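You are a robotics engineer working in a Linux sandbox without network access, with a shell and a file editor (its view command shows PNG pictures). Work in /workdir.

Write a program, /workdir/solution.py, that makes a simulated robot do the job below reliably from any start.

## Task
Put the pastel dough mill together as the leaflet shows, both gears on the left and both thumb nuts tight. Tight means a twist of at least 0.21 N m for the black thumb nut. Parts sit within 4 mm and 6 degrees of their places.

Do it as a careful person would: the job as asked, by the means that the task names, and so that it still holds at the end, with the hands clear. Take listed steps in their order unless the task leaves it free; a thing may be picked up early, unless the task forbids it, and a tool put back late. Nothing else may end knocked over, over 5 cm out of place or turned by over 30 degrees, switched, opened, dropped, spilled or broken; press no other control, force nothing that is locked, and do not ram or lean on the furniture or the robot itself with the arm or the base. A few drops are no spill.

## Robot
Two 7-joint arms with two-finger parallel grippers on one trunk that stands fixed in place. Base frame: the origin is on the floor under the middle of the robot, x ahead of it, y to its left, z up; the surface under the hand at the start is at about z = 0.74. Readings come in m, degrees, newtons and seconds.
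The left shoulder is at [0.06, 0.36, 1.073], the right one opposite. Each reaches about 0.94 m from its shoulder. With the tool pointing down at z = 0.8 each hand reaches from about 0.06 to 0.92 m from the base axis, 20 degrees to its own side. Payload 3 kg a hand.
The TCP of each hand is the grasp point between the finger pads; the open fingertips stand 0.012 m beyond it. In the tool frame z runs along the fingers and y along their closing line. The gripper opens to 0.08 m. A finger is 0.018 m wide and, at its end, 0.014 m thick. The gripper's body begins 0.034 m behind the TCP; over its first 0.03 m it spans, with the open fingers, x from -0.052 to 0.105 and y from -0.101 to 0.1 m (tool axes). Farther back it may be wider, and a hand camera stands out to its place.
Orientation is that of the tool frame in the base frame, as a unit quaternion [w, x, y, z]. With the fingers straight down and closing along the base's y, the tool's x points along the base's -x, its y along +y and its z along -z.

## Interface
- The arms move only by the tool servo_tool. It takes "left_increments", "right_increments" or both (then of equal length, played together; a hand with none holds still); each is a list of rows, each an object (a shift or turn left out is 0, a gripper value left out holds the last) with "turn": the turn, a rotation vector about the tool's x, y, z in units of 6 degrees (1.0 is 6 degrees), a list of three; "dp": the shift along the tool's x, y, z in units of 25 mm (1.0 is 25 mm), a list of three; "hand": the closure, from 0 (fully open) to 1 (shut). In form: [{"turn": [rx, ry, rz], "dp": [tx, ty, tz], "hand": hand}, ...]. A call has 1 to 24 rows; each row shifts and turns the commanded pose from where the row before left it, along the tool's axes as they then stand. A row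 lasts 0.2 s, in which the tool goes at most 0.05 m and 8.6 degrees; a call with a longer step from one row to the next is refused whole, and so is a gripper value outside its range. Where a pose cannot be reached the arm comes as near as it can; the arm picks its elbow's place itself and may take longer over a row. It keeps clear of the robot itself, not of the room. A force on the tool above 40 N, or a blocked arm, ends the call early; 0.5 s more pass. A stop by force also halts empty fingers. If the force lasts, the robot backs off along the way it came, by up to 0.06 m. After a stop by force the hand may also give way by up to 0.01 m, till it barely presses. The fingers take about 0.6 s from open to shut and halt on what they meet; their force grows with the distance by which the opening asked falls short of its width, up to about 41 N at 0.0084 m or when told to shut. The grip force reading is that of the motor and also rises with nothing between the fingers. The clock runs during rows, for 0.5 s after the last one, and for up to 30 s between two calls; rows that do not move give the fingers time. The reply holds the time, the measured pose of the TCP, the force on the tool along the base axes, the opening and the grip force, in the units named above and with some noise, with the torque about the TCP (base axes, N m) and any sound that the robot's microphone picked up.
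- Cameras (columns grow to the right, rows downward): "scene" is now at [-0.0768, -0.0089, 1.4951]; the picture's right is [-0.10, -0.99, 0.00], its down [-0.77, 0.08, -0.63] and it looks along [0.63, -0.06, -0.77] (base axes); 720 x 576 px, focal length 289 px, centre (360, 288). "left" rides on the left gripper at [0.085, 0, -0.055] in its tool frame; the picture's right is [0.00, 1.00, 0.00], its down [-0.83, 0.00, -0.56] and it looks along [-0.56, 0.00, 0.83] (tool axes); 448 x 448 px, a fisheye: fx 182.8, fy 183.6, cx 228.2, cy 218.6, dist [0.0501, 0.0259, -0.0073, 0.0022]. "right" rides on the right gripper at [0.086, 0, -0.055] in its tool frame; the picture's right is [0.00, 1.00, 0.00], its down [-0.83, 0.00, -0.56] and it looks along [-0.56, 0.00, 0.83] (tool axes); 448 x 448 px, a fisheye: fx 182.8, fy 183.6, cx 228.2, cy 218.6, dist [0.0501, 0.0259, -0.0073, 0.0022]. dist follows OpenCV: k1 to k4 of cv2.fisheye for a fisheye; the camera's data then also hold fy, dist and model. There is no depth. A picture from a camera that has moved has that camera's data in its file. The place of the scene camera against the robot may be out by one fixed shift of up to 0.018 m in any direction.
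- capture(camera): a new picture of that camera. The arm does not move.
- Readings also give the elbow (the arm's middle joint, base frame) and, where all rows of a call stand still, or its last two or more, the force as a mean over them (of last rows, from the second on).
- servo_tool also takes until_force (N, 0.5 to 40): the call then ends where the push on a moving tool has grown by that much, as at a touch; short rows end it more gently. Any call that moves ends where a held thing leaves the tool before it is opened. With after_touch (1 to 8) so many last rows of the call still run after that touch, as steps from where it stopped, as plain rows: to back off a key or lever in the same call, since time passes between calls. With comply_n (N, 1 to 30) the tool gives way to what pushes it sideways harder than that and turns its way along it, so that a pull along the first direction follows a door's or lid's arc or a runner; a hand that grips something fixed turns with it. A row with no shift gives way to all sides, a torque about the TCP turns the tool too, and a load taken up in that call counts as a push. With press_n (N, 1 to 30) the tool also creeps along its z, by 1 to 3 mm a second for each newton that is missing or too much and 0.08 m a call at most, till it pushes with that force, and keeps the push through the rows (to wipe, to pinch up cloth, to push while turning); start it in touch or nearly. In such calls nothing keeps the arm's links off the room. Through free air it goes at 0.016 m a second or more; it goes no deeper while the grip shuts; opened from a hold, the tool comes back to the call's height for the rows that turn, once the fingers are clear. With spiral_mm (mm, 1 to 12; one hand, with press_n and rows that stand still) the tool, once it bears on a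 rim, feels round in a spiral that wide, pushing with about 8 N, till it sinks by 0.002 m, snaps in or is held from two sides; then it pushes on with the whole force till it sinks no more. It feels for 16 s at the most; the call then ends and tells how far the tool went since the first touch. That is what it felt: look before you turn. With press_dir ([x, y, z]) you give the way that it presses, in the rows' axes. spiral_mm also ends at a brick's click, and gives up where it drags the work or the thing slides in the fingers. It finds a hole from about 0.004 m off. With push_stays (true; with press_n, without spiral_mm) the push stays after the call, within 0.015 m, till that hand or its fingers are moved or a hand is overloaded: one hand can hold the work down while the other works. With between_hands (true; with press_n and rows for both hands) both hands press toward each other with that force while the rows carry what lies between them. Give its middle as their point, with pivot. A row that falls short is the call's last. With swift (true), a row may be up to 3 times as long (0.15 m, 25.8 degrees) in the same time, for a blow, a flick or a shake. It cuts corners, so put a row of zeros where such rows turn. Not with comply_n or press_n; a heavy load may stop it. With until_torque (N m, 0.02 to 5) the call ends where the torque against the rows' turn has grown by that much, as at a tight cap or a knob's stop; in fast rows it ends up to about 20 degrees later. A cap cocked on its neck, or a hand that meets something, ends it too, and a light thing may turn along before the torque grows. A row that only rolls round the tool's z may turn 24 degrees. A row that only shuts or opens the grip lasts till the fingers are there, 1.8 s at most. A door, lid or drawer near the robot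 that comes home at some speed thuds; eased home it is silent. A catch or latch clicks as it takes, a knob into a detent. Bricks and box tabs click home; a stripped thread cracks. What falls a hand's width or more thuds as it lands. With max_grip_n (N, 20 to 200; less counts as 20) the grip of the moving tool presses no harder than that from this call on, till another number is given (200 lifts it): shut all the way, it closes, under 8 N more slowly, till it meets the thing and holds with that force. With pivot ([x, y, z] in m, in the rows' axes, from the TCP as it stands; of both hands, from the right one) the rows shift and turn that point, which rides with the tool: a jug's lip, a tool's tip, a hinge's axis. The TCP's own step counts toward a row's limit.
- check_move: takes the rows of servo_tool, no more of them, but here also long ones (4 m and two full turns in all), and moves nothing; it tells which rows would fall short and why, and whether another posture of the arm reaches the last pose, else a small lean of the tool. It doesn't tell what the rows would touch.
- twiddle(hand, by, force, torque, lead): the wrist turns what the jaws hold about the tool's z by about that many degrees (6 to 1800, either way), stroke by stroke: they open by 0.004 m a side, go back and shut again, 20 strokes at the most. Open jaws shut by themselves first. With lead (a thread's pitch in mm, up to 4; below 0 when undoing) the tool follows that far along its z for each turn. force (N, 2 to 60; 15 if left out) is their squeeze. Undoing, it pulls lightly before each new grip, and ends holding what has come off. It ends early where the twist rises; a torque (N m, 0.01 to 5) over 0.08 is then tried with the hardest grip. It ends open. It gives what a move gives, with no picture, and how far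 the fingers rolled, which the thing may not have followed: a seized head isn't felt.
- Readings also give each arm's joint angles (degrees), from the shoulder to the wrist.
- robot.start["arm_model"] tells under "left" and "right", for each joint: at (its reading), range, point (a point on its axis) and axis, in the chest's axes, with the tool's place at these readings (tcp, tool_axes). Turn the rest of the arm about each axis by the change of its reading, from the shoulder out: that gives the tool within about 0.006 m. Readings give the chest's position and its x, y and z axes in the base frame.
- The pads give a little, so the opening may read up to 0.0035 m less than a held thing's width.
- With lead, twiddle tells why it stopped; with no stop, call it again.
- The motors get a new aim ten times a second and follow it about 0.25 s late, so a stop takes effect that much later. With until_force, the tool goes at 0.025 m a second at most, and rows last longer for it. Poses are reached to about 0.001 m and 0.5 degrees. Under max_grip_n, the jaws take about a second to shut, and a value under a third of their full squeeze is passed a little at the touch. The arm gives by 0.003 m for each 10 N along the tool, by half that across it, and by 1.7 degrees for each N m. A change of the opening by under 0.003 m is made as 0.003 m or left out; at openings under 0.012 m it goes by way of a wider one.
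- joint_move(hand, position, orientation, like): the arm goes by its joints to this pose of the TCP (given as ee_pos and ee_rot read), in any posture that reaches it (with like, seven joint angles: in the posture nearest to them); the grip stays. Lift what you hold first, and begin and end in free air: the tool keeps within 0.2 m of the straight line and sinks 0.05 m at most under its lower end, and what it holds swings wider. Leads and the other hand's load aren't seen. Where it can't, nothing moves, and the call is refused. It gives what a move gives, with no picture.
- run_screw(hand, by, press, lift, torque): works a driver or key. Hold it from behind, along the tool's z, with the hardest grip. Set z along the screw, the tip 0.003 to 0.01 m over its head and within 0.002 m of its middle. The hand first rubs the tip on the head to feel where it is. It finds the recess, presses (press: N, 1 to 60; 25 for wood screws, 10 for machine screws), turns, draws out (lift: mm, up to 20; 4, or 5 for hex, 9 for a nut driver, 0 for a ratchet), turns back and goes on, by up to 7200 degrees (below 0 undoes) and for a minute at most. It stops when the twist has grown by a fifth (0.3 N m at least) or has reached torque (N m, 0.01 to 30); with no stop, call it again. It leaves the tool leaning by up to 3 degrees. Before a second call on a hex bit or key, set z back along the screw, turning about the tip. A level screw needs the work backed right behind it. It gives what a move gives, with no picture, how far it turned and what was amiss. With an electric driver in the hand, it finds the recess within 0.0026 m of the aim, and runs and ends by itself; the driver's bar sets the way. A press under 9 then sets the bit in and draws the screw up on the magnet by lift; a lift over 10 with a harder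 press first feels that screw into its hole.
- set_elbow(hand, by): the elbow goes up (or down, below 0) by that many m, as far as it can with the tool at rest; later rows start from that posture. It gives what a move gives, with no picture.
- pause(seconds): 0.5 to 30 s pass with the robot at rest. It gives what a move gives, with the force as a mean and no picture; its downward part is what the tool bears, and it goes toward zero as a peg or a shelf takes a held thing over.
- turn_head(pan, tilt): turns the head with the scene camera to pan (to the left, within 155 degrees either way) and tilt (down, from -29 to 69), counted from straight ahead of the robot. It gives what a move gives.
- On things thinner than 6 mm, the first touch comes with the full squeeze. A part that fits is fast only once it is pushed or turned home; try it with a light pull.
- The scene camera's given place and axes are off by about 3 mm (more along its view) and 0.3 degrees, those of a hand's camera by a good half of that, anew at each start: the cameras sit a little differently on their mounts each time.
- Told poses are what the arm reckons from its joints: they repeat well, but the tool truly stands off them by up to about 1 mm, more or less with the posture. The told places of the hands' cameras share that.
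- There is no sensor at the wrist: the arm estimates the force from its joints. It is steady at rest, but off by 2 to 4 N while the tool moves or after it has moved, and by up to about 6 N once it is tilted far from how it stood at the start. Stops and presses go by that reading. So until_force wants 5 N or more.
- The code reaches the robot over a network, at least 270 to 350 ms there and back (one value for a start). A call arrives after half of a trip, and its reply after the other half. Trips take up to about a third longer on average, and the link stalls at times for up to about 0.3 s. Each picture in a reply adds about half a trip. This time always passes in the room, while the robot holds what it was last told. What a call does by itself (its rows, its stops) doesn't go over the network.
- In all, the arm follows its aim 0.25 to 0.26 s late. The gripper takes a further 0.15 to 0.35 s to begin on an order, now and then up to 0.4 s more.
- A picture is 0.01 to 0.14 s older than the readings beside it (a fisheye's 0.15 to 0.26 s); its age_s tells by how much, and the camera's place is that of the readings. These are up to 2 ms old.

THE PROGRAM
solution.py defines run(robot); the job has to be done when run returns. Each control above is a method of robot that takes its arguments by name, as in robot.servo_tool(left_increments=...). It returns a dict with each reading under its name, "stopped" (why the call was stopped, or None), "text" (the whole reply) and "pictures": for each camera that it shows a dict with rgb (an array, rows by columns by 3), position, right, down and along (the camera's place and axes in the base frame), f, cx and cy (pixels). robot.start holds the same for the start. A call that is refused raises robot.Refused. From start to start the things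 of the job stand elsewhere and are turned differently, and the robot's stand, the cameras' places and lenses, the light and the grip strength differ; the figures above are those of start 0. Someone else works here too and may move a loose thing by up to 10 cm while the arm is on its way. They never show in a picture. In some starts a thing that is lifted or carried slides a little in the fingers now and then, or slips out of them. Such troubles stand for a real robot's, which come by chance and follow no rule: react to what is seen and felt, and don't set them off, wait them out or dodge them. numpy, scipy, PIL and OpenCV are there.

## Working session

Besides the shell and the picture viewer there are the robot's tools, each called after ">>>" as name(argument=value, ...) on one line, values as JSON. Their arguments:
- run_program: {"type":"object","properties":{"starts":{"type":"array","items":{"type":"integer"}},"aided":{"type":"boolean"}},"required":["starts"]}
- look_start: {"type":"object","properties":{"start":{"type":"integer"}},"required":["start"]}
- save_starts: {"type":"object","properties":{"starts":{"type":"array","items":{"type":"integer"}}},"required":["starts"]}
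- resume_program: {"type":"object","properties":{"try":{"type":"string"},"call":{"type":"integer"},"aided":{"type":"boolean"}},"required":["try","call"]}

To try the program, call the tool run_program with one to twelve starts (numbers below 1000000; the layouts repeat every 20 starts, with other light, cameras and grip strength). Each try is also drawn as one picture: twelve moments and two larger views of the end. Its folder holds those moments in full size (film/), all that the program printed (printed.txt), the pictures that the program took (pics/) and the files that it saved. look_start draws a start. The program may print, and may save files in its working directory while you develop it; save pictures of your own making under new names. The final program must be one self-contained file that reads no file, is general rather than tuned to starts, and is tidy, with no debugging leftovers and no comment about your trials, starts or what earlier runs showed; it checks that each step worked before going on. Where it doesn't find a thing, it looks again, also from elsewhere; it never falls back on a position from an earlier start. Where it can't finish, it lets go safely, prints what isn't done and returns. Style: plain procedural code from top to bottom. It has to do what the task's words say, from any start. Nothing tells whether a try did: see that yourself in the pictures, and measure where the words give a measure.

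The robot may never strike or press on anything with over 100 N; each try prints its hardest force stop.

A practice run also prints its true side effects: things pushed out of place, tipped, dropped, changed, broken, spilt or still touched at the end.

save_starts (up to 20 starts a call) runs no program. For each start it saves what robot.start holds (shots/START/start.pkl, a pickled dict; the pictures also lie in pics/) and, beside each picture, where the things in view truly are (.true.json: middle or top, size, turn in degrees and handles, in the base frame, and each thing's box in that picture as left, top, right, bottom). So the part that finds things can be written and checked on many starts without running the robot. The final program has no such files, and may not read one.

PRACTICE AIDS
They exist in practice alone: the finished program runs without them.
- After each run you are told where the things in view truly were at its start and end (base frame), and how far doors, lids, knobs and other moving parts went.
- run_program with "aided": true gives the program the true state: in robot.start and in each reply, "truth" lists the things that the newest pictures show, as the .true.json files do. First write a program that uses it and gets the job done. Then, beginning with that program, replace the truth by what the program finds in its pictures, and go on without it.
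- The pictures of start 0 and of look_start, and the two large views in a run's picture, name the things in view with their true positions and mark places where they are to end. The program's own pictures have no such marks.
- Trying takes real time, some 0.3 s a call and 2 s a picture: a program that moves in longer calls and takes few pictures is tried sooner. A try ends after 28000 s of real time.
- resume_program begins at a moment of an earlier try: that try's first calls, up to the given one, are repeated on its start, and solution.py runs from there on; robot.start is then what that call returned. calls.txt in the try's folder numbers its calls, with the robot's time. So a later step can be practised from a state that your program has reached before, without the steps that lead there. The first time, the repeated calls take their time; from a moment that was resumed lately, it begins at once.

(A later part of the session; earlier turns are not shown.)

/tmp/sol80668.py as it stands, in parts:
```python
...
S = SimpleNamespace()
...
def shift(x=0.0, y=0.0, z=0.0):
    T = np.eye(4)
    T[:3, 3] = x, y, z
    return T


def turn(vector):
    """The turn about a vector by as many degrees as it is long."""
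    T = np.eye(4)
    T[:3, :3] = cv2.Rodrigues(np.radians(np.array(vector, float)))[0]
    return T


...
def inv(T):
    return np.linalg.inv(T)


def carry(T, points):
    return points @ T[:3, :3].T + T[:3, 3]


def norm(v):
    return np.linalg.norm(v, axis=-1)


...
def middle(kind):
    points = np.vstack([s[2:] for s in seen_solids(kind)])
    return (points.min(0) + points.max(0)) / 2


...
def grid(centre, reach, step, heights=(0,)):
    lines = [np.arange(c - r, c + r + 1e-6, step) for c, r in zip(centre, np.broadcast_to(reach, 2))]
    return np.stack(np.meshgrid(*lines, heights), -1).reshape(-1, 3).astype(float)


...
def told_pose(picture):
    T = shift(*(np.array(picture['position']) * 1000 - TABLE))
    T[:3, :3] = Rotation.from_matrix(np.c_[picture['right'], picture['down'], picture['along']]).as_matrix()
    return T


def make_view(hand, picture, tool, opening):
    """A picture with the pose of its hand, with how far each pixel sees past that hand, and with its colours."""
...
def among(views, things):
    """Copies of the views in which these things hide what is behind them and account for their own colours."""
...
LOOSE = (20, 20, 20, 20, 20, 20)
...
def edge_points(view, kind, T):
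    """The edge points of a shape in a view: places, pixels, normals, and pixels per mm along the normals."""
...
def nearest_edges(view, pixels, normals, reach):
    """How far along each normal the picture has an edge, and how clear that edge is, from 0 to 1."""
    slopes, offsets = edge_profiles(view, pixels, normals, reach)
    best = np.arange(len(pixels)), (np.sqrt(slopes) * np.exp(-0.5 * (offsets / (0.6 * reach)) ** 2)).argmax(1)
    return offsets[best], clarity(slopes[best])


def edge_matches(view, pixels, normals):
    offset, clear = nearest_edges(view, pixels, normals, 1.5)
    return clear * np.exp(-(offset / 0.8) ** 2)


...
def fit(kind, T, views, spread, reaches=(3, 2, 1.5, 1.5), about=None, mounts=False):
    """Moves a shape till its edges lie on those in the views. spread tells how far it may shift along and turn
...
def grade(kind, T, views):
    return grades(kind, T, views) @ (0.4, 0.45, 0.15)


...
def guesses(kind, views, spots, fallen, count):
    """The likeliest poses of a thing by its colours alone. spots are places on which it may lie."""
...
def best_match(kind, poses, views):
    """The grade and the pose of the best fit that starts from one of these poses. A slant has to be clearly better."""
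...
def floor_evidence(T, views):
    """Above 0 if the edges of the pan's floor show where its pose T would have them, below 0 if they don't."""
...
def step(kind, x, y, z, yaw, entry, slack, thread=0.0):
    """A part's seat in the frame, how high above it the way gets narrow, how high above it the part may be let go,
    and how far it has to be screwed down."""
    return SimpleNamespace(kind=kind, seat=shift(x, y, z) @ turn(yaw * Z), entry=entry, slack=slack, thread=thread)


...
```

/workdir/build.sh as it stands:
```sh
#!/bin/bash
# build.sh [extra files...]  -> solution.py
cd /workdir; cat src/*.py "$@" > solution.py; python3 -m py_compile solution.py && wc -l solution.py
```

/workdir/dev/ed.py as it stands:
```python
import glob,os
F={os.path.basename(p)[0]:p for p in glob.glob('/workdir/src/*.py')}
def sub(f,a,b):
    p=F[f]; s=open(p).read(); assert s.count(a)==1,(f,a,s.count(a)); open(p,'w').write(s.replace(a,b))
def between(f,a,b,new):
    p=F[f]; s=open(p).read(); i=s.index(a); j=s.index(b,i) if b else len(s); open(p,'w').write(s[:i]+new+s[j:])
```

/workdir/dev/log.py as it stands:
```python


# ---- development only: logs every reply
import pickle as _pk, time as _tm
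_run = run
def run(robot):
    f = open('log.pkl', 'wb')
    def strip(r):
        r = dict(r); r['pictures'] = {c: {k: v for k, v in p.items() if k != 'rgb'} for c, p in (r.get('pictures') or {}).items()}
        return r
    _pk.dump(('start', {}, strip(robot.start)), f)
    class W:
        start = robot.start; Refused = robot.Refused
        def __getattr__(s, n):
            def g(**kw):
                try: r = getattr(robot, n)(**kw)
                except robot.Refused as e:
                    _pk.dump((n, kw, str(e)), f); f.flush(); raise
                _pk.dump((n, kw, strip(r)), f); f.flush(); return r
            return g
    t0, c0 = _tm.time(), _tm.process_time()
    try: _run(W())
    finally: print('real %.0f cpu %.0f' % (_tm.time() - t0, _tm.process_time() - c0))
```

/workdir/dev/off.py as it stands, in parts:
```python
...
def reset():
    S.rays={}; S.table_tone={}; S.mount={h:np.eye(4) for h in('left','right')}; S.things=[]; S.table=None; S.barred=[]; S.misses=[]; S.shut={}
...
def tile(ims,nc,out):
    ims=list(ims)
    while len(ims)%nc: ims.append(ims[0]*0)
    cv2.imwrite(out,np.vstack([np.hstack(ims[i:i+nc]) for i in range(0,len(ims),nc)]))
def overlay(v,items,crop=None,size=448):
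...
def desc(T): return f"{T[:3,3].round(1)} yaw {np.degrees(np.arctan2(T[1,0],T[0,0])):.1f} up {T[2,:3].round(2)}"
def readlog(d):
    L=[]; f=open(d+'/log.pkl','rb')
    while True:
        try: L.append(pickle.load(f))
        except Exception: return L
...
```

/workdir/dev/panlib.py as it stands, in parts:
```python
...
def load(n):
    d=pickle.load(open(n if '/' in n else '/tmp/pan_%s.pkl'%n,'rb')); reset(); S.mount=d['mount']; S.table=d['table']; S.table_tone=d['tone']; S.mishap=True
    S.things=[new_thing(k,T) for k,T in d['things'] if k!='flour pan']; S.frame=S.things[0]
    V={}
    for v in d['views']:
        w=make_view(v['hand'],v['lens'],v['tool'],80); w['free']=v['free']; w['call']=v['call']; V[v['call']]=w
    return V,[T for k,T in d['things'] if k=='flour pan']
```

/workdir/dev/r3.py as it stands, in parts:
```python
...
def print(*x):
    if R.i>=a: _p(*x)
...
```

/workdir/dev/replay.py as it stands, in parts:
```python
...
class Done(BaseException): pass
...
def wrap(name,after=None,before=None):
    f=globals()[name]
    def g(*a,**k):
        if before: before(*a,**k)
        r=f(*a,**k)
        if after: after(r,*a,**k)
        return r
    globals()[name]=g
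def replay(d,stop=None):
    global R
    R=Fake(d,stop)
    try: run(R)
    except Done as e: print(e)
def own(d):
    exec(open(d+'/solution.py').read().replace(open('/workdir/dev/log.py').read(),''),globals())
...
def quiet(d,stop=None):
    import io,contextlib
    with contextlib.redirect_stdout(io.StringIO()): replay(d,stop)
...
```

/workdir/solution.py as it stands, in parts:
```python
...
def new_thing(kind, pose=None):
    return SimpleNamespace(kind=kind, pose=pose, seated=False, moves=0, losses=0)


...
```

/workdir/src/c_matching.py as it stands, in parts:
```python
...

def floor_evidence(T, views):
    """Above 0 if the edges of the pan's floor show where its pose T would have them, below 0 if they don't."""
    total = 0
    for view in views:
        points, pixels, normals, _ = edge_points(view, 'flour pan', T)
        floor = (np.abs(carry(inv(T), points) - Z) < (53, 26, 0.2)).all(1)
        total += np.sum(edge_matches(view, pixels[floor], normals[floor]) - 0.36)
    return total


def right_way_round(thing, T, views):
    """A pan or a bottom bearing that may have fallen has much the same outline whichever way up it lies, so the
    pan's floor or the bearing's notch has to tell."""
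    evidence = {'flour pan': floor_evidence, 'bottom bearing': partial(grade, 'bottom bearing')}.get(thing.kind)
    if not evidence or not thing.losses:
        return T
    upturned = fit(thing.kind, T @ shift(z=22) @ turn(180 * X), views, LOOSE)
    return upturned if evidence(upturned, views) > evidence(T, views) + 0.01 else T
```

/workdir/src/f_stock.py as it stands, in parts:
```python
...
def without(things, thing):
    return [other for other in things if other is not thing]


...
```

```bash
cd /workdir; grep -n capture runs/066_start172/calls.txt | sed -n 12,26p; ls runs/066_start172/pics | grep png | sed -n 14,32p | tr '\n' ' '; cat runs/066_start172/pics/$(ls runs/066_start172/pics | grep json | sed -n 17p) | cut -c1-600
```

```text
29:29 71.8 s capture
32:32 94.1 s capture
35:35 100.3 s capture
41:41 112.2 s capture
45:45 119.5 s capture
47:47 124.7 s capture
49:49 129.9 s capture
52:52 141.1 s capture
55:55 147.4 s capture
60:60 186.3 s capture
63:63 191.8 s capture
67:67 200.7 s capture
70:70 206.3 s capture
76:76 217.1 s capture
79:79 224.5 s capture
035_left.png 040_left.png 044_left.png 049_left.png 056_left.png 061_left.png 064_left.png 066_left.png 070_left.png 074_left.png 080_left.png 084_left.png 088_left.png 092_left.png 099_left.png 102_left.png 107_left.png 116_left.png 119_left.png {"position": [0.3739, 0.1901, 0.8944], "right": [-0.4768, 0.879, -0.003], "down": [0.7257, 0.3956, 0.5629], "along": [0.496, 0.2662, -0.8265], "f": 182.8, "cx": 228.2, "cy": 218.6, "fy": 183.6, "dist": [0.0501, 0.0259, -0.0073, 0.0022], "model": "fisheye", "age_s": 0.184}
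```

```bash
cd /workdir; cat > /tmp/q6.py <<'E'
import cv2,json,glob,os,numpy as np
d='runs/066_start172/pics/'; caps=[l.split()[1] for l in open('runs/066_start172/calls.txt') if 'capture' in l]
fs=sorted([f for f in glob.glob(d+'*.png') if not os.path.basename(f).startswith('000')],key=lambda p:int(os.path.basename(p).split('_')[0]))
ims=[]
for f,t in list(zip(fs,caps))[12:27]:
    im=cv2.imread(f)[::-1,::-1]; im=cv2.resize(im[70:370,74:374],(300,300)).copy(); cv2.putText(im,t,(4,18),0,.6,(255,0,0),2); ims.append(im)
cv2.imwrite('viz/p172.png',np.vstack([np.hstack(ims[i:i+5]) for i in range(0,15,5)]))
E
python3 /tmp/q6.py
```

```text
(no output)
```

View /workdir/viz/p172.png

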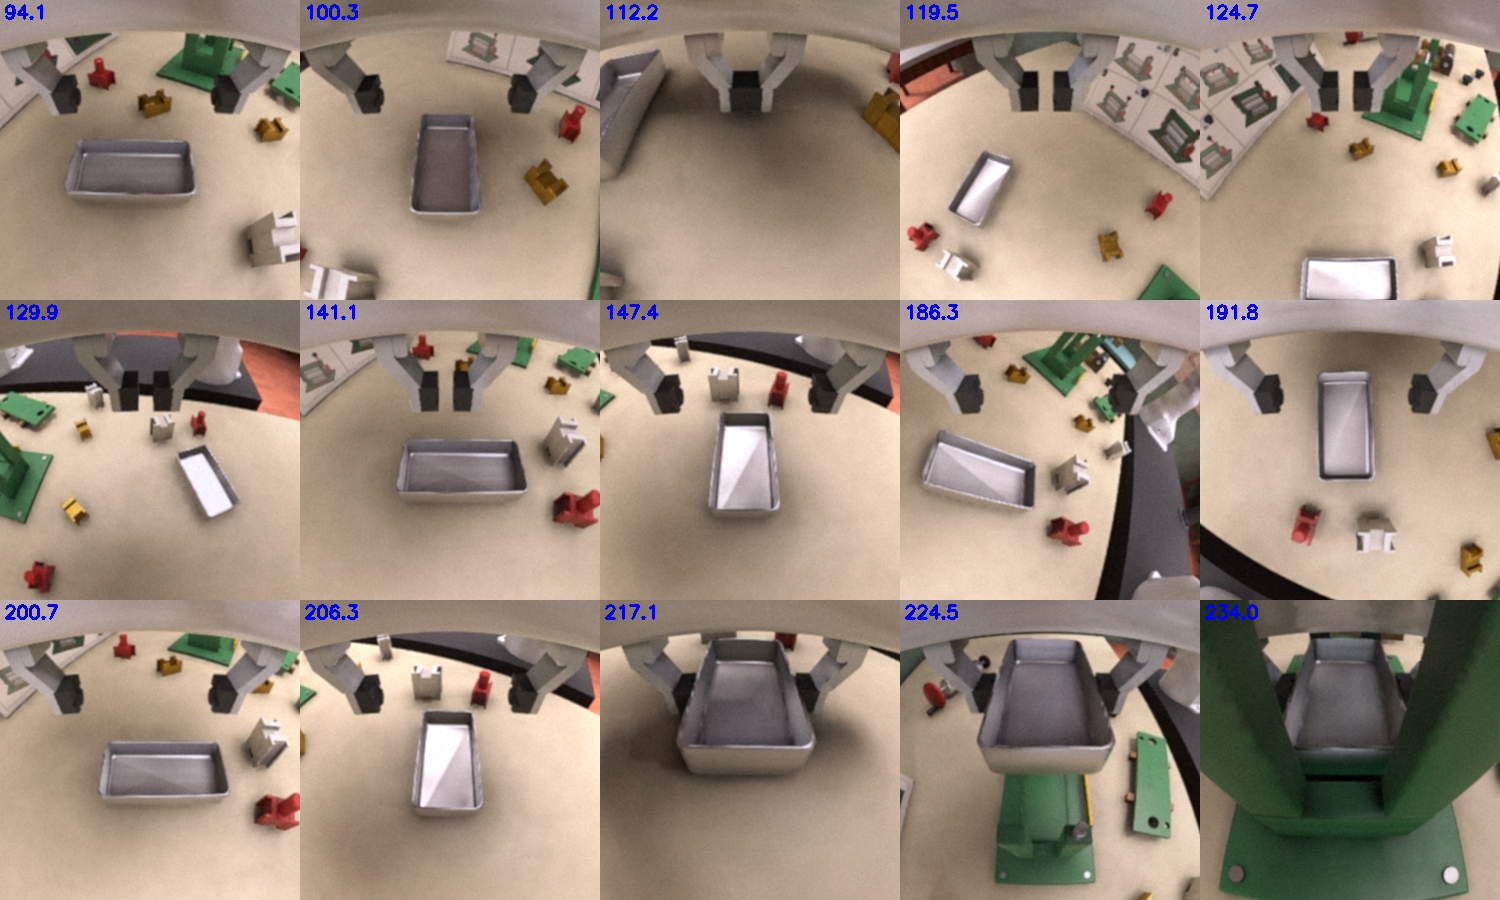

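```bash
cd /workdir; sed -n '/^def told_pose/,/^def project/p' src/b_pictures.py | head -60; grep -n "def make_view" -A22 src/b_pictures.py
```

```text
def told_pose(picture):
    T = shift(*(np.array(picture['position']) * 1000 - TABLE))
    T[:3, :3] = Rotation.from_matrix(np.c_[picture['right'], picture['down'], picture['along']]).as_matrix()
    return T


def make_view(hand, picture, tool, opening):
    """A picture with the pose of its hand, with how far each pixel sees past that hand, and with its colours."""
    if hand not in S.rays:
        S.rays[hand] = pixel_rays(picture)
    rgb = cv2.GaussianBlur(picture['rgb'].astype(np.float32), (0, 0), 0.5)
    view = dict(hand=hand, lens=picture, tool=tool, rays=S.rays[hand], rgb=rgb)
    depth = render(view, PALM + fingers(opening), tool)[0]
    depth[view['rays'][..., 2] < 0.43] = depth[[0, -1]] = depth[:, [0, -1]] = 0
    view['free'] = -grow(-depth, 3)
    view['colours'] = colour_maps(view)
    return view


def among(views, things):
    """Copies of the views in which these things hide what is behind them and account for their own colours."""
    views = [dict(view, free=view['free'].copy(), colours=view['colours'].copy()) for view in views]
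    for view, thing in product(views, things):
        depth, colours = render(view, seen_solids(thing.kind), thing.pose)
        view['free'] = np.minimum(view['free'], -grow(-depth, 8 if thing.kind == 'leaflet' else 1))
        for colour in np.unique(colours[depth < FAR]):
            view['colours'][grow((colours == colour).astype(np.uint8), 2) > 0, colour] = np.nan
        depth = np.minimum(depth, render(view, [s for s in SHAPES[thing.kind] if s[0] == SPACE], thing.pose)[0])
        rows, cols = np.nonzero(grow((depth < FAR).astype(np.uint8), 2))
        shiny = (PALE, BLACK) * (thing.kind in ('flour pan',) + ROLLERS)
        taken = range(BARE) if thing.kind == 'leaflet' else (STEEL,) + shiny
        view['colours'][rows[:, None], cols[:, None], taken] = np.nan
    return views


def agreement(views, points, colours):
    """How well the views show these colours at these points; where they hardly show a point, a third."""
    total = weight = 0
    for view in views:
        pixels, distance = project(view, points.astype(np.float32))
        cols, rows = np.moveaxis(np.clip(pixels + 0.5, 0, len(view['free']) - 1).astype(np.int32), -1, 0)
        value = view['colours'][rows, cols, colours]
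        share = ((distance < view['free'][rows, cols] + 3) & (value >= 0)) / distance ** 2
        total, weight = total + share * np.nan_to_num(value), weight + share
    return (total + 1e-6 / 3) / (weight + 1e-6)


def find_table(views):
    """The outline of the table top."""
    spots = grid((600, 0), (500, 800), 5)
    bare = agreement(views, spots, BARE).reshape(321, 201) > 0.65
    bare = cv2.morphologyEx(bare.astype(np.uint8), cv2.MORPH_OPEN, np.ones((5, 5)))
    _, patches, sizes, _ = cv2.connectedComponentsWithStats(bare)
    large = (patches > 0) & (sizes[patches, cv2.CC_STAT_AREA] > 1500)
    return cv2.approxPolyDP(cv2.convexHull(spots[large.ravel(), :2].astype(np.float32)), 4, True)[:, 0]


def on_table(points, margin=0.0):
    sides = np.roll(S.table, -1, 0) - S.table
    inward = sides[:, ::-1] * (-1, 1) / norm(sides)[:, None]
104:def make_view(hand, picture, tool, opening):
105-    """A picture with the pose of its hand, with how far each pixel sees past that hand, and with its colours."""
106-    if hand not in S.rays:
107-        S.rays[hand] = pixel_rays(picture)
108-    rgb = cv2.GaussianBlur(picture['rgb'].astype(np.float32), (0, 0), 0.5)
109-    view = dict(hand=hand, lens=picture, tool=tool, rays=S.rays[hand], rgb=rgb)
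110-    depth = render(view, PALM + fingers(opening), tool)[0]
111-    depth[view['rays'][..., 2] < 0.43] = depth[[0, -1]] = depth[:, [0, -1]] = 0
112-    view['free'] = -grow(-depth, 3)
113-    view['colours'] = colour_maps(view)
114-    return view
115-
116-
117-def among(views, things):
118-    """Copies of the views in which these things hide what is behind them and account for their own colours."""
119-    views = [dict(view, free=view['free'].copy(), colours=view['colours'].copy()) for view in views]
120-    for view, thing in product(views, things):
121-        depth, colours = render(view, seen_solids(thing.kind), thing.pose)
122-        view['free'] = np.minimum(view['free'], -grow(-depth, 8 if thing.kind == 'leaflet' else 1))
123-        for colour in np.unique(colours[depth < FAR]):
124-            view['colours'][grow((colours == colour).astype(np.uint8), 2) > 0, colour] = np.nan
125-        depth = np.minimum(depth, render(view, [s for s in SHAPES[thing.kind] if s[0] == SPACE], thing.pose)[0])
126-        rows, cols = np.nonzero(grow((depth < FAR).astype(np.uint8), 2))
```

```bash
cd /workdir; cat > /tmp/q7.py <<'E'
exec(open('/workdir/dev/off.py').read())
d='runs/066_start172/pics/'; caps=[l.split()[1] for l in open('runs/066_start172/calls.txt') if 'capture' in l]
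fs=sorted([f for f in glob.glob(d+'*.png') if not os.path.basename(f).startswith('000')],key=lambda p:int(os.path.basename(p).split('_')[0]))
m=shift(85,0,-55); m[:3,:3]=Rotation.from_matrix(np.c_[[0,1,0],[-.83,0,-.56],[-.56,0,.83]]).as_matrix(); S.mount={'left':m,'right':m}
V={}
for f,t in list(zip(fs,caps))[12:26]:
    p=json.load(open(f[:-3]+'json')); p['rgb']=cv2.imread(f)[...,::-1]
    V[int(float(t))]=make_view('left',p,told_pose(p)@inv(m),76 if float(t)>145 else 8)
k='flour pan'; ims=[]
spots=grid((450,300),(150,150),4)
g,T0=best_match(k,guesses(k,[V[119],V[124],V[129]],spots,False,3),[V[119],V[124],V[129]]); print(g,desc(T0))
for ts in ((119,124,129),(141,147),(186,191),(200,206)):
    views=[V[t] for t in ts]; g,T=best_match(k,[T0],views); P=fit(k,T@shift(z=22)@turn(180*X),views,LOOSE)
    print(ts,'%.2f/%.2f'%(g,grade(k,P,views)),desc(T),'| floor',[round(floor_evidence(T,[v])) for v in views],'upturned',[round(floor_evidence(P,[v])) for v in views],desc(P))
    if ts[0]==141: ims=[overlay(v,[(k,A)],(carry(T,middle(k)),75),400) for A in (T,P) for v in views]
tile(ims,4,'viz/p172b.png')
E
timeout 300 python3 /tmp/q7.py
```

```text
0.5690308638717416 [411.8 320.3  -0.6] yaw 26.3 up [-0.  0.  1.]
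(119, 124, 129) 0.55/0.54 [411.5 319.   -1.2] yaw 28.7 up [-0.  0.  1.] | floor [15, 9, -19] upturned [0, 0, 0] [411.2 320.9  17.3] yaw 29.1 up [-0.05  0.04 -1.  ]
(141, 147) 0.59/0.56 [411.9 321.5  -0.9] yaw 26.0 up [ 0. -0.  1.] | floor [32, 29] upturned [0, 0] [411.3 321.6  21.4] yaw 26.4 up [ 0.02 -0.   -1.  ]
(186, 191) 0.57/0.54 [408.5 321.6   0.2] yaw 27.5 up [-0. -0.  1.] | floor [0, -2] upturned [0, 0] [408.5 321.2  21.6] yaw 27.5 up [-0.01  0.02 -1.  ]
(200, 206) 0.58/0.56 [411.2 322.7  -1.1] yaw 27.6 up [-0. -0.  1.] | floor [-3, 107] upturned [0, 0] [411.1 321.9  19.8] yaw 26.8 up [-0.01  0.   -1.  ]
```

View /workdir/viz/p172b.png

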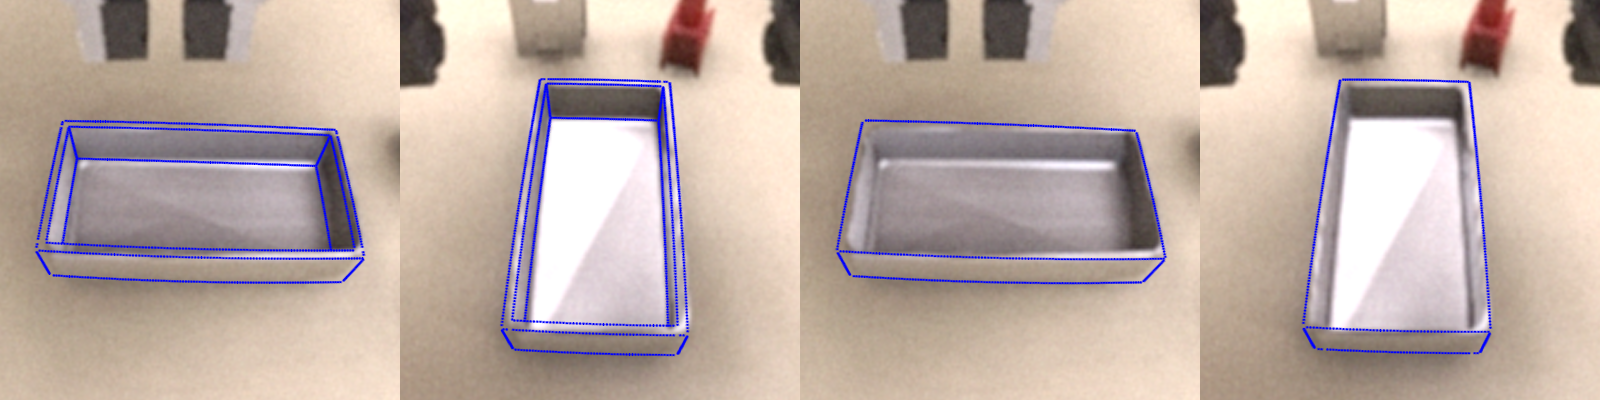

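```bash
cd /workdir; cat > /tmp/q8.py <<'E'
exec(open('/workdir/dev/off.py').read())
for d in sorted(glob.glob('runs/0[2-6]*')):
    if not os.path.exists(d+'/log.pkl') or not glob.glob(d+'/pics/*.png'): continue
    try: L=readlog(d)
    except Exception: continue
    c={}
    for n,kw,r in L:
        if n=='capture' and not isinstance(r,str):
            for x in r.get('truth') or []:
                if x['name']=='flour pan' and x['tilt']>60 and x['foot_top_z'][0]<0.75: c[round(x['tilt']/90)*90]=c.get(round(x['tilt']/90)*90,0)+1
    if c: print(d,c)
E
timeout 500 python3 /tmp/q8.py
```

```text
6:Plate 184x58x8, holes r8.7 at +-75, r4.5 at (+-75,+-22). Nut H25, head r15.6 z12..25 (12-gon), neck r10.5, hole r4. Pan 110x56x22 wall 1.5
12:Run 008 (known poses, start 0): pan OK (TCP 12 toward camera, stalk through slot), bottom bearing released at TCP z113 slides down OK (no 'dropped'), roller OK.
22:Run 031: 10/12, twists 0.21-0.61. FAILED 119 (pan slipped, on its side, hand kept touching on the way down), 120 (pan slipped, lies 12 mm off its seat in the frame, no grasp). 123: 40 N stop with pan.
24:Run 034 (dev/log.py + dev/h_drop2.py, deliberate pan drops, starts 20-29; src has aside grasps, pan tipping, passes()): 6/10. Loops: 20 (pan on end, 'not everything lies'), 22/25/27 (pan in seat read as upside down), 28 (pan propped 45 deg). 26 ended 3 mm h
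runs/038_start20 {90: 31}
runs/039_start21 {90: 17}
runs/039_start23 {90: 30, 180: 9}
runs/039_start30 {90: 24}
runs/039_start33 {90: 30, 180: 8}
runs/039_start36 {90: 30, 180: 9}
runs/039_start38 {90: 6, 180: 9}
runs/040_start27 {90: 38}
```

```bash
cd /workdir; cat dev/h_pandata.py; ls -la runs/039_start*/pan*.pkl | awk '{print $5,$9}' | tr '\n' ' '; ls -lt dev | grep -iE "pan|flip" ; for f in dev/pan*.py; do echo "--- $f"; head -30 $f; done 2>/dev/null | cut -c1-220 | head -70
```

```text
# ---- development only: turns the pan into each way of lying and saves views of it
import pickle
STEPS[:] = STEPS[:1]
_ways, _do, _goal = ways_down, do_step, [None]
def ways_down(kind, grip):
    w = _ways(kind, grip)
    if _goal[0] is None or kind != 'flour pan': return w
    return sorted([(c - 10 * (1 - r[2, 2]) + 12 * (abs(r[2, _goal[0][0]] * _goal[0][1] - 1) > 0.1 and (_goal[0][0] == 2 or abs(r[2, _goal[0][0]]) < 0.9)), p, r) for c, p, r in w], key=lambda x: x[0])
def do_step(step):
    for n, goal in enumerate(((0, 1), (1, 1), None, (0, 1), (2, -1))):
        _goal[0] = goal; moving_holds.cache_clear()
        for go in range(4):
            try:
                if S.missing or S.held: recover()
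                part = all_of('flour pan')[0]; part.losses = 2
                plan = plan_moving(part); pick_up(part, plan); set_aside(); raise_hands()
                up = part.pose[2, :3]
                if (up[2] > 0.9) if goal is None else (up[2] < -0.9) if goal[0] == 2 else abs(up[goal[0]]) > 0.9: break
            except (Setback, IndexError, AttributeError) as e: print('  %.0f' % S.read['clock'], str(e)[:40])
        else: print('goal missed', goal); continue
        place = carry(part.pose, middle(part.kind))
        views = look_round(nearer_hand(place), place, 190) + (survey(70) if n != 2 and n != 3 else [])
        pickle.dump(dict(things=[(t.kind, t.pose) for t in S.things], mount=S.mount, table=S.table, tone=S.table_tone,
            views=[dict(call=i, hand=v['hand'], lens=v['lens'], tool=v['tool'], free=v['free']) for i, v in enumerate(views)]), open('pan%d.pkl' % n, 'wb'))
        t = [t for t in S.read.get('truth', []) if t['name'] == 'flour pan']
        print(n, up.round(1), place.round(), '%.2f' % best_match(part.kind, [part.pose], among(views[:3], without(S.things, part)))[0], [(x['centre'], x['tilt']) for x in t])
    return True
12654093 runs/039_start21/pan0.pkl 12654109 runs/039_start23/pan0.pkl 12654109 runs/039_start23/pan1.pkl 4220431 runs/039_start23/pan2.pkl 4220431 runs/039_start23/pan3.pkl 12654109 runs/039_start23/pan4.pkl 12654109 runs/039_start30/pan0.pkl 12654109 runs/039_start30/pan1.pkl 4220431 runs/039_start30/pan2.pkl 4220431 runs/039_start30/pan3.pkl 12654085 runs/039_start33/pan0.pkl 12654085 runs/039_start33/pan1.pkl 4220407 runs/039_start33/pan2.pkl 4220407 runs/039_start33/pan3.pkl 12654077 runs/039_start36/pan0.pkl 12654077 runs/039_start36/pan1.pkl 4220399 runs/039_start36/pan2.pkl 4220399 runs/039_start36/pan3.pkl 12654077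 runs/039_start36/pan4.pkl 12654101 runs/039_start38/pan0.pkl 4220423 runs/039_start38/pan2.pkl 4220423 runs/039_start38/pan3.pkl 12654101 runs/039_start38/pan4.pkl -rw-r--r-- 1 agent agent   728 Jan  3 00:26 panflip.py
-rw-r--r-- 1 agent agent  1163 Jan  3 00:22 bbflip.py
-rw-r--r-- 1 agent agent   507 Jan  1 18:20 panlib.py
-rw-r--r-- 1 agent agent  1886 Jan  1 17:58 h_pandata.py
-rw-r--r-- 1 agent agent   909 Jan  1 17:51 pan1.py
-rw-r--r-- 1 agent agent  1650 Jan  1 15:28 mcpan.py
-rw-r--r-- 1 agent agent  1064 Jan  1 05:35 h_pan.py
--- dev/pan1.py
"""views of resumed runs with calibrated mounts, pickled for pan work"""
exec(open('/workdir/dev/replay.py').read())
import io,contextlib
for d in sys.argv[1:]:
    exec(open(d+'/solution.py').read().split('# ---- development only: logs')[0],globals())
    out=[]
    _look=look
    def look(hand):
        v=_look(hand); v['call']=R.i; out.append(v); return v
    snap={}
    _s=search
    def search(views):
        _s(views)
        if not snap: snap.update(things=[(t.kind,t.pose.copy()) for t in S.things],mount=dict(S.mount),table=S.table,tone=dict(S.table_tone))
    with contextlib.redirect_stdout(io.StringIO()): replay(d)
    snap['views']=[dict(call=v['call'],hand=v['hand'],lens=v['lens'],tool=v['tool'],free=v['free']) for v in out]
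    pickle.dump(snap,open('/tmp/pan_%s.pkl'%d.split('/')[-1][:3],'wb')); print(d,len(out),[desc(inv(S.frame.pose)@T) for k,T in snap['things'] if k=='flour pan'])
--- dev/panflip.py
exec(open('/workdir/dev/replay.py').read())
d='/workdir/'+sys.argv[1]; os.chdir('/tmp'); own(d); k='flour pan'; out=[]
def note(tag,thing,T,views):
    if thing.kind!=k: return
    P=fit(k,T@shift(z=22)@turn(180*X),views,LOOSE)
    out.append('%s%d up%+.1f %+.0f'%(tag,len(views),T[2,2],floor_evidence(T,views)-floor_evidence(P,views)))
wrap('recheck',lambda r,views,target=None: target is not None and any(target is t for t in S.things) and note('pick',target,target.pose,among(views,without(S.things,target))))
wrap('right_way_round',None,lambda thing,T,views: thing.losses and note('rw',thing,T,views))
def stop(step):
    if step.kind!=k: raise Done('')
wrap('do_step',None,stop)
quiet(d); print(sys.argv[1],'; '.join(out))
--- dev/panlib.py
exec(open('/workdir/dev/off.py').read())
def load(n):
    d=pickle.load(open(n if '/' in n else '/tmp/pan_%s.pkl'%n,'rb')); reset(); S.mount=d['mount']; S.table=d['table']; S.table_tone=d['tone']; S.mishap=True
    S.things=[new_thing(k,T) for k,T in d['things'] if k!='flour pan']; S.frame=S.things[0]
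    V={}
    for v in d['views']:
        w=make_view(v['hand'],v['lens'],v['tool'],80); w['free']=v['free']; w['call']=v['call']; V[v['call']]=w
    return V,[T for k,T in d['things'] if k=='flour pan']
```

```bash
cd /workdir; cat > dev/panset.py <<'E'
"""collects (label, true pose, views) of the pan into /tmp/panset.pkl as edge data for flip measures"""
exec(open('/workdir/dev/panlib.py').read())
k='flour pan'; rows=[]
def data(T,views):
    out=[]
    for v in views:
        points,pixels,normals,_=edge_points(v,k,T); loc=carry(inv(T),points)
        floor=(np.abs(loc-Z)<(53,26,0.2)).all(1); rim=loc[:,2]>21.5
        dist=norm(pixels[floor][:,None]-pixels[rim]).min(1) if rim.any() and floor.any() else np.full(floor.sum(),99.)
        out.append(dict(m=edge_matches(v,pixels[floor],normals[floor]),dist=dist,c2=nearest_edges(v,pixels[floor],normals[floor],2)[1],c3=nearest_edges(v,pixels[floor],normals[floor],3)[1]))
    return out
def add(tag,T,views,mount=None):
    g,T=best_match(k,[T],views); P=fit(k,T@shift(z=22)@turn(180*X),views,LOOSE); rows.append((tag,T[2,2],data(T,views),data(P,views)))
if sys.argv[1]=='pkl':
  for f in sorted(glob.glob('/workdir/runs/039_start*/pan*.pkl')):
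    V,(T,)=load(f); vs=among([V[i] for i in sorted(V)],S.things); tag=f[-11:-9]+'/'+f[-5]
    add(tag+' round',T,vs[:3]); add(tag+' pair',T,vs[:2]); add(tag+' pair',T,vs[1:3])
    if len(vs)>3: add(tag+' survey',T,vs[3:])
  pickle.dump(rows,open('/tmp/panset.pkl','wb'))
else:
  # unaided run folders: pictures with their json, nominal mounts
  m=shift(85,0,-55); m[:3,:3]=Rotation.from_matrix(np.c_[[0,1,0],[-.83,0,-.56],[-.56,0,.83]]).as_matrix()
  for run,t0,t1,place in (('066_start172',115,210,(411,321)),):
    reset(); S.mount={'left':m,'right':m}; d='runs/%s/'%run; caps=[float(l.split()[1]) for l in open(d+'calls.txt') if 'capture' in l]
    fs=sorted([f for f in glob.glob(d+'pics/*.png') if not os.path.basename(f).startswith('000')],key=lambda p:int(os.path.basename(p).split('_')[0])); vs=[]
    for f,t in zip(fs,caps):
        if t0<t<t1: p=json.load(open(f[:-3]+'json')); p['rgb']=cv2.imread(f)[...,::-1]; vs.append(make_view('left',p,told_pose(p)@inv(m),76 if t>145 else 8))
    for j,views in enumerate((vs[:3],vs[3:5],vs[5:7],vs[7:9])):
        for dx,dy in((0,0),(1,1),(-1,1),(1,-1)): add('172/%d'%j,shift(411.5+dx,321+dy,0)@turn(27*Z),views)
  pickle.dump(rows,open('/tmp/panset2.pkl','wb'))
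E
timeout 500 python3 dev/panset.py pkl & timeout 500 python3 dev/panset.py run; wait
cat > /tmp/q9.py <<'E'
import pickle,numpy as np,sys
rows=[r for f in sys.argv[1:] for r in pickle.load(open(f,'rb'))]
def mean(D,key,far):
    v=np.concatenate([d[key][d['dist']>far] for d in D]); return v
for tag,up,A,B in rows:
    print('%-12s up%+.1f'%(tag,up),' | '.join('%s n%d %.2f / n%d %.2f'%(key,len(a),a.mean() if len(a) else 0,len(b),b.mean() if len(b) else 0) for key,far in(('m',-1),('c3',6)) for a,b in [(mean(A,key,far),mean(B,key,far))]))
E
python3 /tmp/q9.py /tmp/panset.pkl /tmp/panset2.pkl | awk '!/pair/ || NR%3==0'
```

```text
21/0 round   up+0.0 m n52 0.56 / n43 0.01 | c3 n39 0.97 / n26 0.00
21/0 pair    up+0.0 m n55 0.46 / n38 0.00 | c3 n42 0.96 / n19 0.00
21/0 survey  up+0.0 m n81 0.55 / n0 0.00 | c3 n0 0.00 / n0 0.00
23/0 round   up+0.0 m n49 0.32 / n46 0.06 | c3 n35 1.00 / n31 0.06
23/0 pair    up+0.0 m n49 0.33 / n0 0.00 | c3 n35 1.00 / n0 0.00
23/0 survey  up+0.0 m n52 0.61 / n86 0.04 | c3 n52 0.98 / n13 0.05
23/1 round   up+0.0 m n0 0.00 / n0 0.00 | c3 n0 0.00 / n0 0.00
23/1 survey  up+0.0 m n51 0.65 / n0 0.00 | c3 n20 1.00 / n0 0.00
23/2 round   up+1.0 m n321 0.54 / n0 0.00 | c3 n18 1.00 / n0 0.00
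23/2 pair    up+1.0 m n224 0.55 / n0 0.00 | c3 n18 1.00 / n0 0.00
23/3 round   up+0.0 m n50 0.47 / n46 0.06 | c3 n35 0.82 / n30 0.11
23/3 pair    up+0.0 m n50 0.53 / n46 0.06 | c3 n36 0.89 / n30 0.13
23/4 round   up-1.0 m n0 0.00 / n321 0.30 | c3 n0 0.00 / n30 0.05
23/4 pair    up-1.0 m n0 0.00 / n224 0.33 | c3 n0 0.00 / n18 0.10
23/4 survey  up-1.0 m n0 0.00 / n127 0.11 | c3 n0 0.00 / n0 0.00
30/0 round   up+0.0 m n52 0.35 / n40 0.05 | c3 n39 0.99 / n23 0.15
30/0 pair    up+0.0 m n0 0.00 / n40 0.06 | c3 n0 0.00 / n23 0.14
30/0 survey  up+0.0 m n65 0.56 / n0 0.00 | c3 n16 0.91 / n0 0.00
30/1 round   up+0.0 m n0 0.00 / n0 0.00 | c3 n0 0.00 / n0 0.00
30/1 survey  up+0.0 m n72 0.71 / n0 0.00 | c3 n0 0.00 / n0 0.00
30/2 round   up+1.0 m n247 0.71 / n0 0.00 | c3 n48 1.00 / n0 0.00
30/2 pair    up+1.0 m n201 0.85 / n0 0.00 | c3 n36 0.98 / n0 0.00
30/3 round   up-0.0 m n50 0.50 / n44 0.17 | c3 n35 0.99 / n28 0.34
30/3 pair    up+0.0 m n55 0.44 / n33 0.24 | c3 n43 0.89 / n13 0.45
33/0 round   up-0.0 m n52 0.58 / n95 0.09 | c3 n8 1.00 / n52 0.23
33/0 pair    up-0.0 m n32 0.46 / n88 0.06 | c3 n11 1.00 / n45 0.07
33/0 survey  up+0.0 m n0 0.00 / n40 0.05 | c3 n0 0.00 / n0 0.00
33/1 round   up-0.0 m n0 0.00 / n0 0.00 | c3 n0 0.00 / n0 0.00
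33/1 pair    up+0.0 m n0 0.00 / n0 0.00 | c3 n0 0.00 / n0 0.00
33/1 survey  up+0.0 m n0 0.00 / n56 0.19 | c3 n0 0.00 / n0 0.00
33/2 round   up+1.0 m n320 0.59 / n0 0.00 | c3 n20 1.00 / n0 0.00
33/3 round   up-0.0 m n41 0.66 / n52 0.03 | c3 n22 0.92 / n39 0.11
36/0 round   up-0.0 m n52 0.63 / n44 0.03 | c3 n40 0.92 / n27 0.06
36/0 survey  up+0.0 m n18 0.75 / n0 0.00 | c3 n0 0.00 / n0 0.00
36/1 round   up-0.0 m n0 0.00 / n0 0.00 | c3 n0 0.00 / n0 0.00
36/1 pair    up-0.0 m n0 0.00 / n0 0.00 | c3 n0 0.00 / n0 0.00
36/1 survey  up+0.0 m n33 0.78 / n0 0.00 | c3 n0 0.00 / n0 0.00
36/2 round   up+1.0 m n246 0.80 / n0 0.00 | c3 n83 1.00 / n0 0.00
36/2 pair    up+1.0 m n171 0.67 / n0 0.00 | c3 n66 1.00 / n0 0.00
36/3 round   up-0.0 m n43 0.42 / n55 0.01 | c3 n16 1.00 / n43 0.01
36/3 pair    up-0.0 m n44 0.42 / n0 0.00 | c3 n15 1.00 / n0 0.00
36/4 round   up-1.0 m n0 0.00 / n247 0.06 | c3 n0 0.00 / n84 0.27
36/4 pair    up-1.0 m n0 0.00 / n171 0.05 | c3 n0 0.00 / n66 0.19
36/4 survey  up-1.0 m n0 0.00 / n31 0.25 | c3 n0 0.00 / n11 0.06
38/0 round   up-0.0 m n63 0.48 / n66 0.03 | c3 n20 0.89 / n53 0.10
38/0 survey  up+0.0 m n0 0.00 / n44 0.22 | c3 n0 0.00 / n0 0.00
38/2 round   up+1.0 m n246 0.84 / n0 0.00 | c3 n84 1.00 / n0 0.00
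38/2 pair    up+1.0 m n150 0.88 / n0 0.00 | c3 n36 1.00 / n0 0.00
38/3 round   up-0.0 m n55 0.64 / n54 0.03 | c3 n43 0.95 / n16 0.00
38/3 pair    up+0.0 m n60 0.60 / n31 0.03 | c3 n48 0.96 / n9 0.00
38/4 round   up-1.0 m n0 0.00 / n246 0.04 | c3 n0 0.00 / n83 0.18
38/4 pair    up-1.0 m n0 0.00 / n152 0.05 | c3 n0 0.00 / n35 0.15
38/4 survey  up-1.0 m n0 0.00 / n139 0.28 | c3 n0 0.00 / n19 0.13
172/0        up+1.0 m n294 0.35 / n0 0.00 | c3 n122 1.00 / n0 0.00
172/0        up+1.0 m n294 0.39 / n0 0.00 | c3 n122 1.00 / n0 0.00
172/0        up+1.0 m n294 0.49 / n0 0.00 | c3 n121 1.00 / n0 0.00
172/0        up+1.0 m n294 0.33 / n0 0.00 | c3 n122 1.00 / n0 0.00
172/1        up+1.0 m n427 0.45 / n0 0.00 | c3 n215 1.00 / n0 0.00
172/1        up+1.0 m n427 0.57 / n0 0.00 | c3 n215 1.00 / n0 0.00
172/1        up+1.0 m n427 0.65 / n0 0.00 | c3 n207 1.00 / n0 0.00
172/1        up+1.0 m n427 0.57 / n0 0.00 | c3 n209 1.00 / n0 0.00
172/2        up+1.0 m n247 0.36 / n0 0.00 | c3 n88 1.00 / n0 0.00
172/2        up+1.0 m n247 0.49 / n0 0.00 | c3 n88 1.00 / n0 0.00
172/2        up+1.0 m n247 0.39 / n0 0.00 | c3 n88 1.00 / n0 0.00
172/2        up+1.0 m n247 0.40 / n0 0.00 | c3 n88 1.00 / n0 0.00
172/3        up+1.0 m n429 0.54 / n0 0.00 | c3 n217 1.00 / n0 0.00
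172/3        up+1.0 m n429 0.53 / n0 0.00 | c3 n214 1.00 / n0 0.00
172/3        up+1.0 m n429 0.52 / n0 0.00 | c3 n215 1.00 / n0 0.00
172/3        up+1.0 m n429 0.50 / n0 0.00 | c3 n218 1.00 / n0 0.00
```

```bash
cd /workdir; cat > dev/panset3.py <<'E'
exec(open('/workdir/dev/replay.py').read())
src=open('/workdir/dev/panset.py').read(); k='flour pan'; rows=[]
exec(src[src.index('def data'):src.index('def add')])
os.chdir('/tmp')
for name in sys.argv[2:]:
    d='/workdir/runs/'+name; own(d)
    def note(tag,thing,T,views):
        if thing.kind==k: rows.append((name[-3:]+' '+tag,T[2,2],data(T,views),data(fit(k,T@shift(z=22)@turn(180*X),views,LOOSE),views)))
    wrap('recheck',lambda r,views,target=None: target is not None and any(target is t for t in S.things) and note('pick',target,target.pose,among(views,without(S.things,target))))
    wrap('right_way_round',None,lambda thing,T,views: note('seat' if T[2,3]>5 else 'far' if len(views)>3 else 'round',thing,T,views))
    def stop(step):
        if step.kind!=k: raise Done('')
    wrap('do_step',None,stop); quiet(d)
    pickle.dump(rows,open(sys.argv[1],'wb'))
E
timeout 540 python3 dev/panset3.py /tmp/panset3.pkl 064_start2{1,4,5,7,8,9} 053_start2{1,4,5,7} 2>&1 | tail -2 & timeout 540 python3 dev/panset3.py /tmp/panset4.pkl 064_start3{0,3,6,7,8,9} 053_start3{0,3,6,7} 2>&1 | tail -2; wait
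cat > /tmp/q10.py <<'E'
import pickle,numpy as np,glob
rows=[r for f in sorted(glob.glob('/tmp/panset*.pkl')) for r in pickle.load(open(f,'rb'))]
ev=lambda D,key,far,th: sum((d[key][d['dist']>far]-th).sum() for d in D)
print(len(rows),{t:sum(t in r[0] for r in rows) for t in('seat','pick','far','round','pair','survey','172')})
for key,far,th in [('m',-1,.36)]+[(c,f,t) for c in('c2','c3') for f in(4,5,6) for t in(.55,.65)]:
    m=np.array([ev(A,key,far,th)-ev(B,key,far,th) for _,_,A,B in rows])
    print(key,far,th,'wrong',[(rows[i][0],round(m[i],1)) for i in np.nonzero(m<0)[0]],'blind',(m==0).sum(),'weak',((m>0)&(m<3)).sum(),'seat min %.0f'%min(x for x,r in zip(m,rows) if 'seat' in r[0]),'pick min %.0f'%min(x for x,r in zip(m,rows) if 'pick' in r[0]))
E
python3 /tmp/q10.py
```

```text
163 {'seat': 20, 'pick': 24, 'far': 20, 'round': 24, 'pair': 46, 'survey': 13, '172': 16}
m -1 0.36 wrong [('23/0 pair', np.float64(-1.3)), ('38/0 pair', np.float64(-2.5)), ('172/0', np.float64(-3.0)), ('172/0', np.float64(-7.9)), ('t30 far', np.float64(-1.1)), ('t30 pick', np.float64(-8.0)), ('t30 seat', np.float64(-14.0))] blind 12 weak 2 seat min -14 pick min -8
c2 4 0.55 wrong [] blind 16 weak 4 seat min 72 pick min 92
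c2 4 0.65 wrong [('38/0 pair', np.float32(-3.7))] blind 16 weak 3 seat min 56 pick min 65
c2 5 0.55 wrong [('38/0 pair', np.float32(-0.1))] blind 19 weak 0 seat min 63 pick min 81
c2 5 0.65 wrong [('38/0 pair', np.float32(-3.8))] blind 19 weak 1 seat min 49 pick min 59
c2 6 0.55 wrong [('38/0 pair', np.float32(-0.6))] blind 22 weak 1 seat min 56 pick min 68
c2 6 0.65 wrong [('38/0 pair', np.float32(-4.0))] blind 22 weak 1 seat min 44 pick min 50
c3 4 0.55 wrong [] blind 16 weak 3 seat min 72 pick min 94
c3 4 0.65 wrong [] blind 16 weak 3 seat min 56 pick min 67
c3 5 0.55 wrong [] blind 19 weak 0 seat min 63 pick min 84
c3 5 0.65 wrong [] blind 19 weak 0 seat min 49 pick min 62
c3 6 0.55 wrong [] blind 22 weak 1 seat min 56 pick min 74
c3 6 0.65 wrong [] blind 22 weak 1 seat min 44 pick min 54
```

```bash
cd /workdir; cat > /tmp/e.py <<'E'
exec(open('/workdir/dev/ed.py').read())
s=open('/workdir/src/c_matching.py').read()
i,j=s.index('def floor_evidence'),s.index('def right_way_round')
open('/workdir/src/c_matching.py','w').write(s[:i]+'''def floor_evidence(T, views):
    """Above 0 if edges show about where the pan's pose T would have those of its floor, below 0 if they don't.
    Places so near the rim that its edge would answer are left out."""
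    total = 0
    for view in views:
        points, pixels, normals, _ = edge_points(view, 'flour pan', T)
        points = carry(inv(T), points)
        floor = (np.abs(points - Z) < (53, 26, 0.2)).all(1)
        floor &= (norm(pixels[:, None] - pixels[points[:, 2] > 21.5]) > 5).all(1)
        total += np.sum(nearest_edges(view, pixels[floor], normals[floor], 3)[1] - 0.55)
    return total


'''+s[j:])
E
python3 /tmp/e.py; timeout 500 python3 - <<'E'
exec(open('/workdir/dev/panlib.py').read())
k='flour pan'; n=bad=blind=0
for f in sorted(glob.glob('/workdir/runs/039_start*/pan*.pkl')):
    V,(T,)=load(f); vs=among([V[i] for i in sorted(V)],S.things); p=new_thing(k,T); p.losses=1
    for views in [vs[:3]]+[vs[3:]]*(len(vs)>3):
        A=best_match(k,[T],views)[1]; B=fit(k,A@shift(z=22)@turn(180*X),views,LOOSE); n+=1
        bad+=right_way_round(p,A,views) is not A; blind+=right_way_round(p,B,views) is B
print(n,'sets; true pose overturned',bad,'; wrong pose kept',blind)
print(floor_evidence(shift(5000,0,900),vs))
E
./build.sh; awk 'length>120' solution.py | wc -l; cp solution.py old/solution_067.py; cp -r src old/src_067
```

```text
36 sets; true pose overturned 0 ; wrong pose kept 9
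0.0
1707 solution.py
0
```

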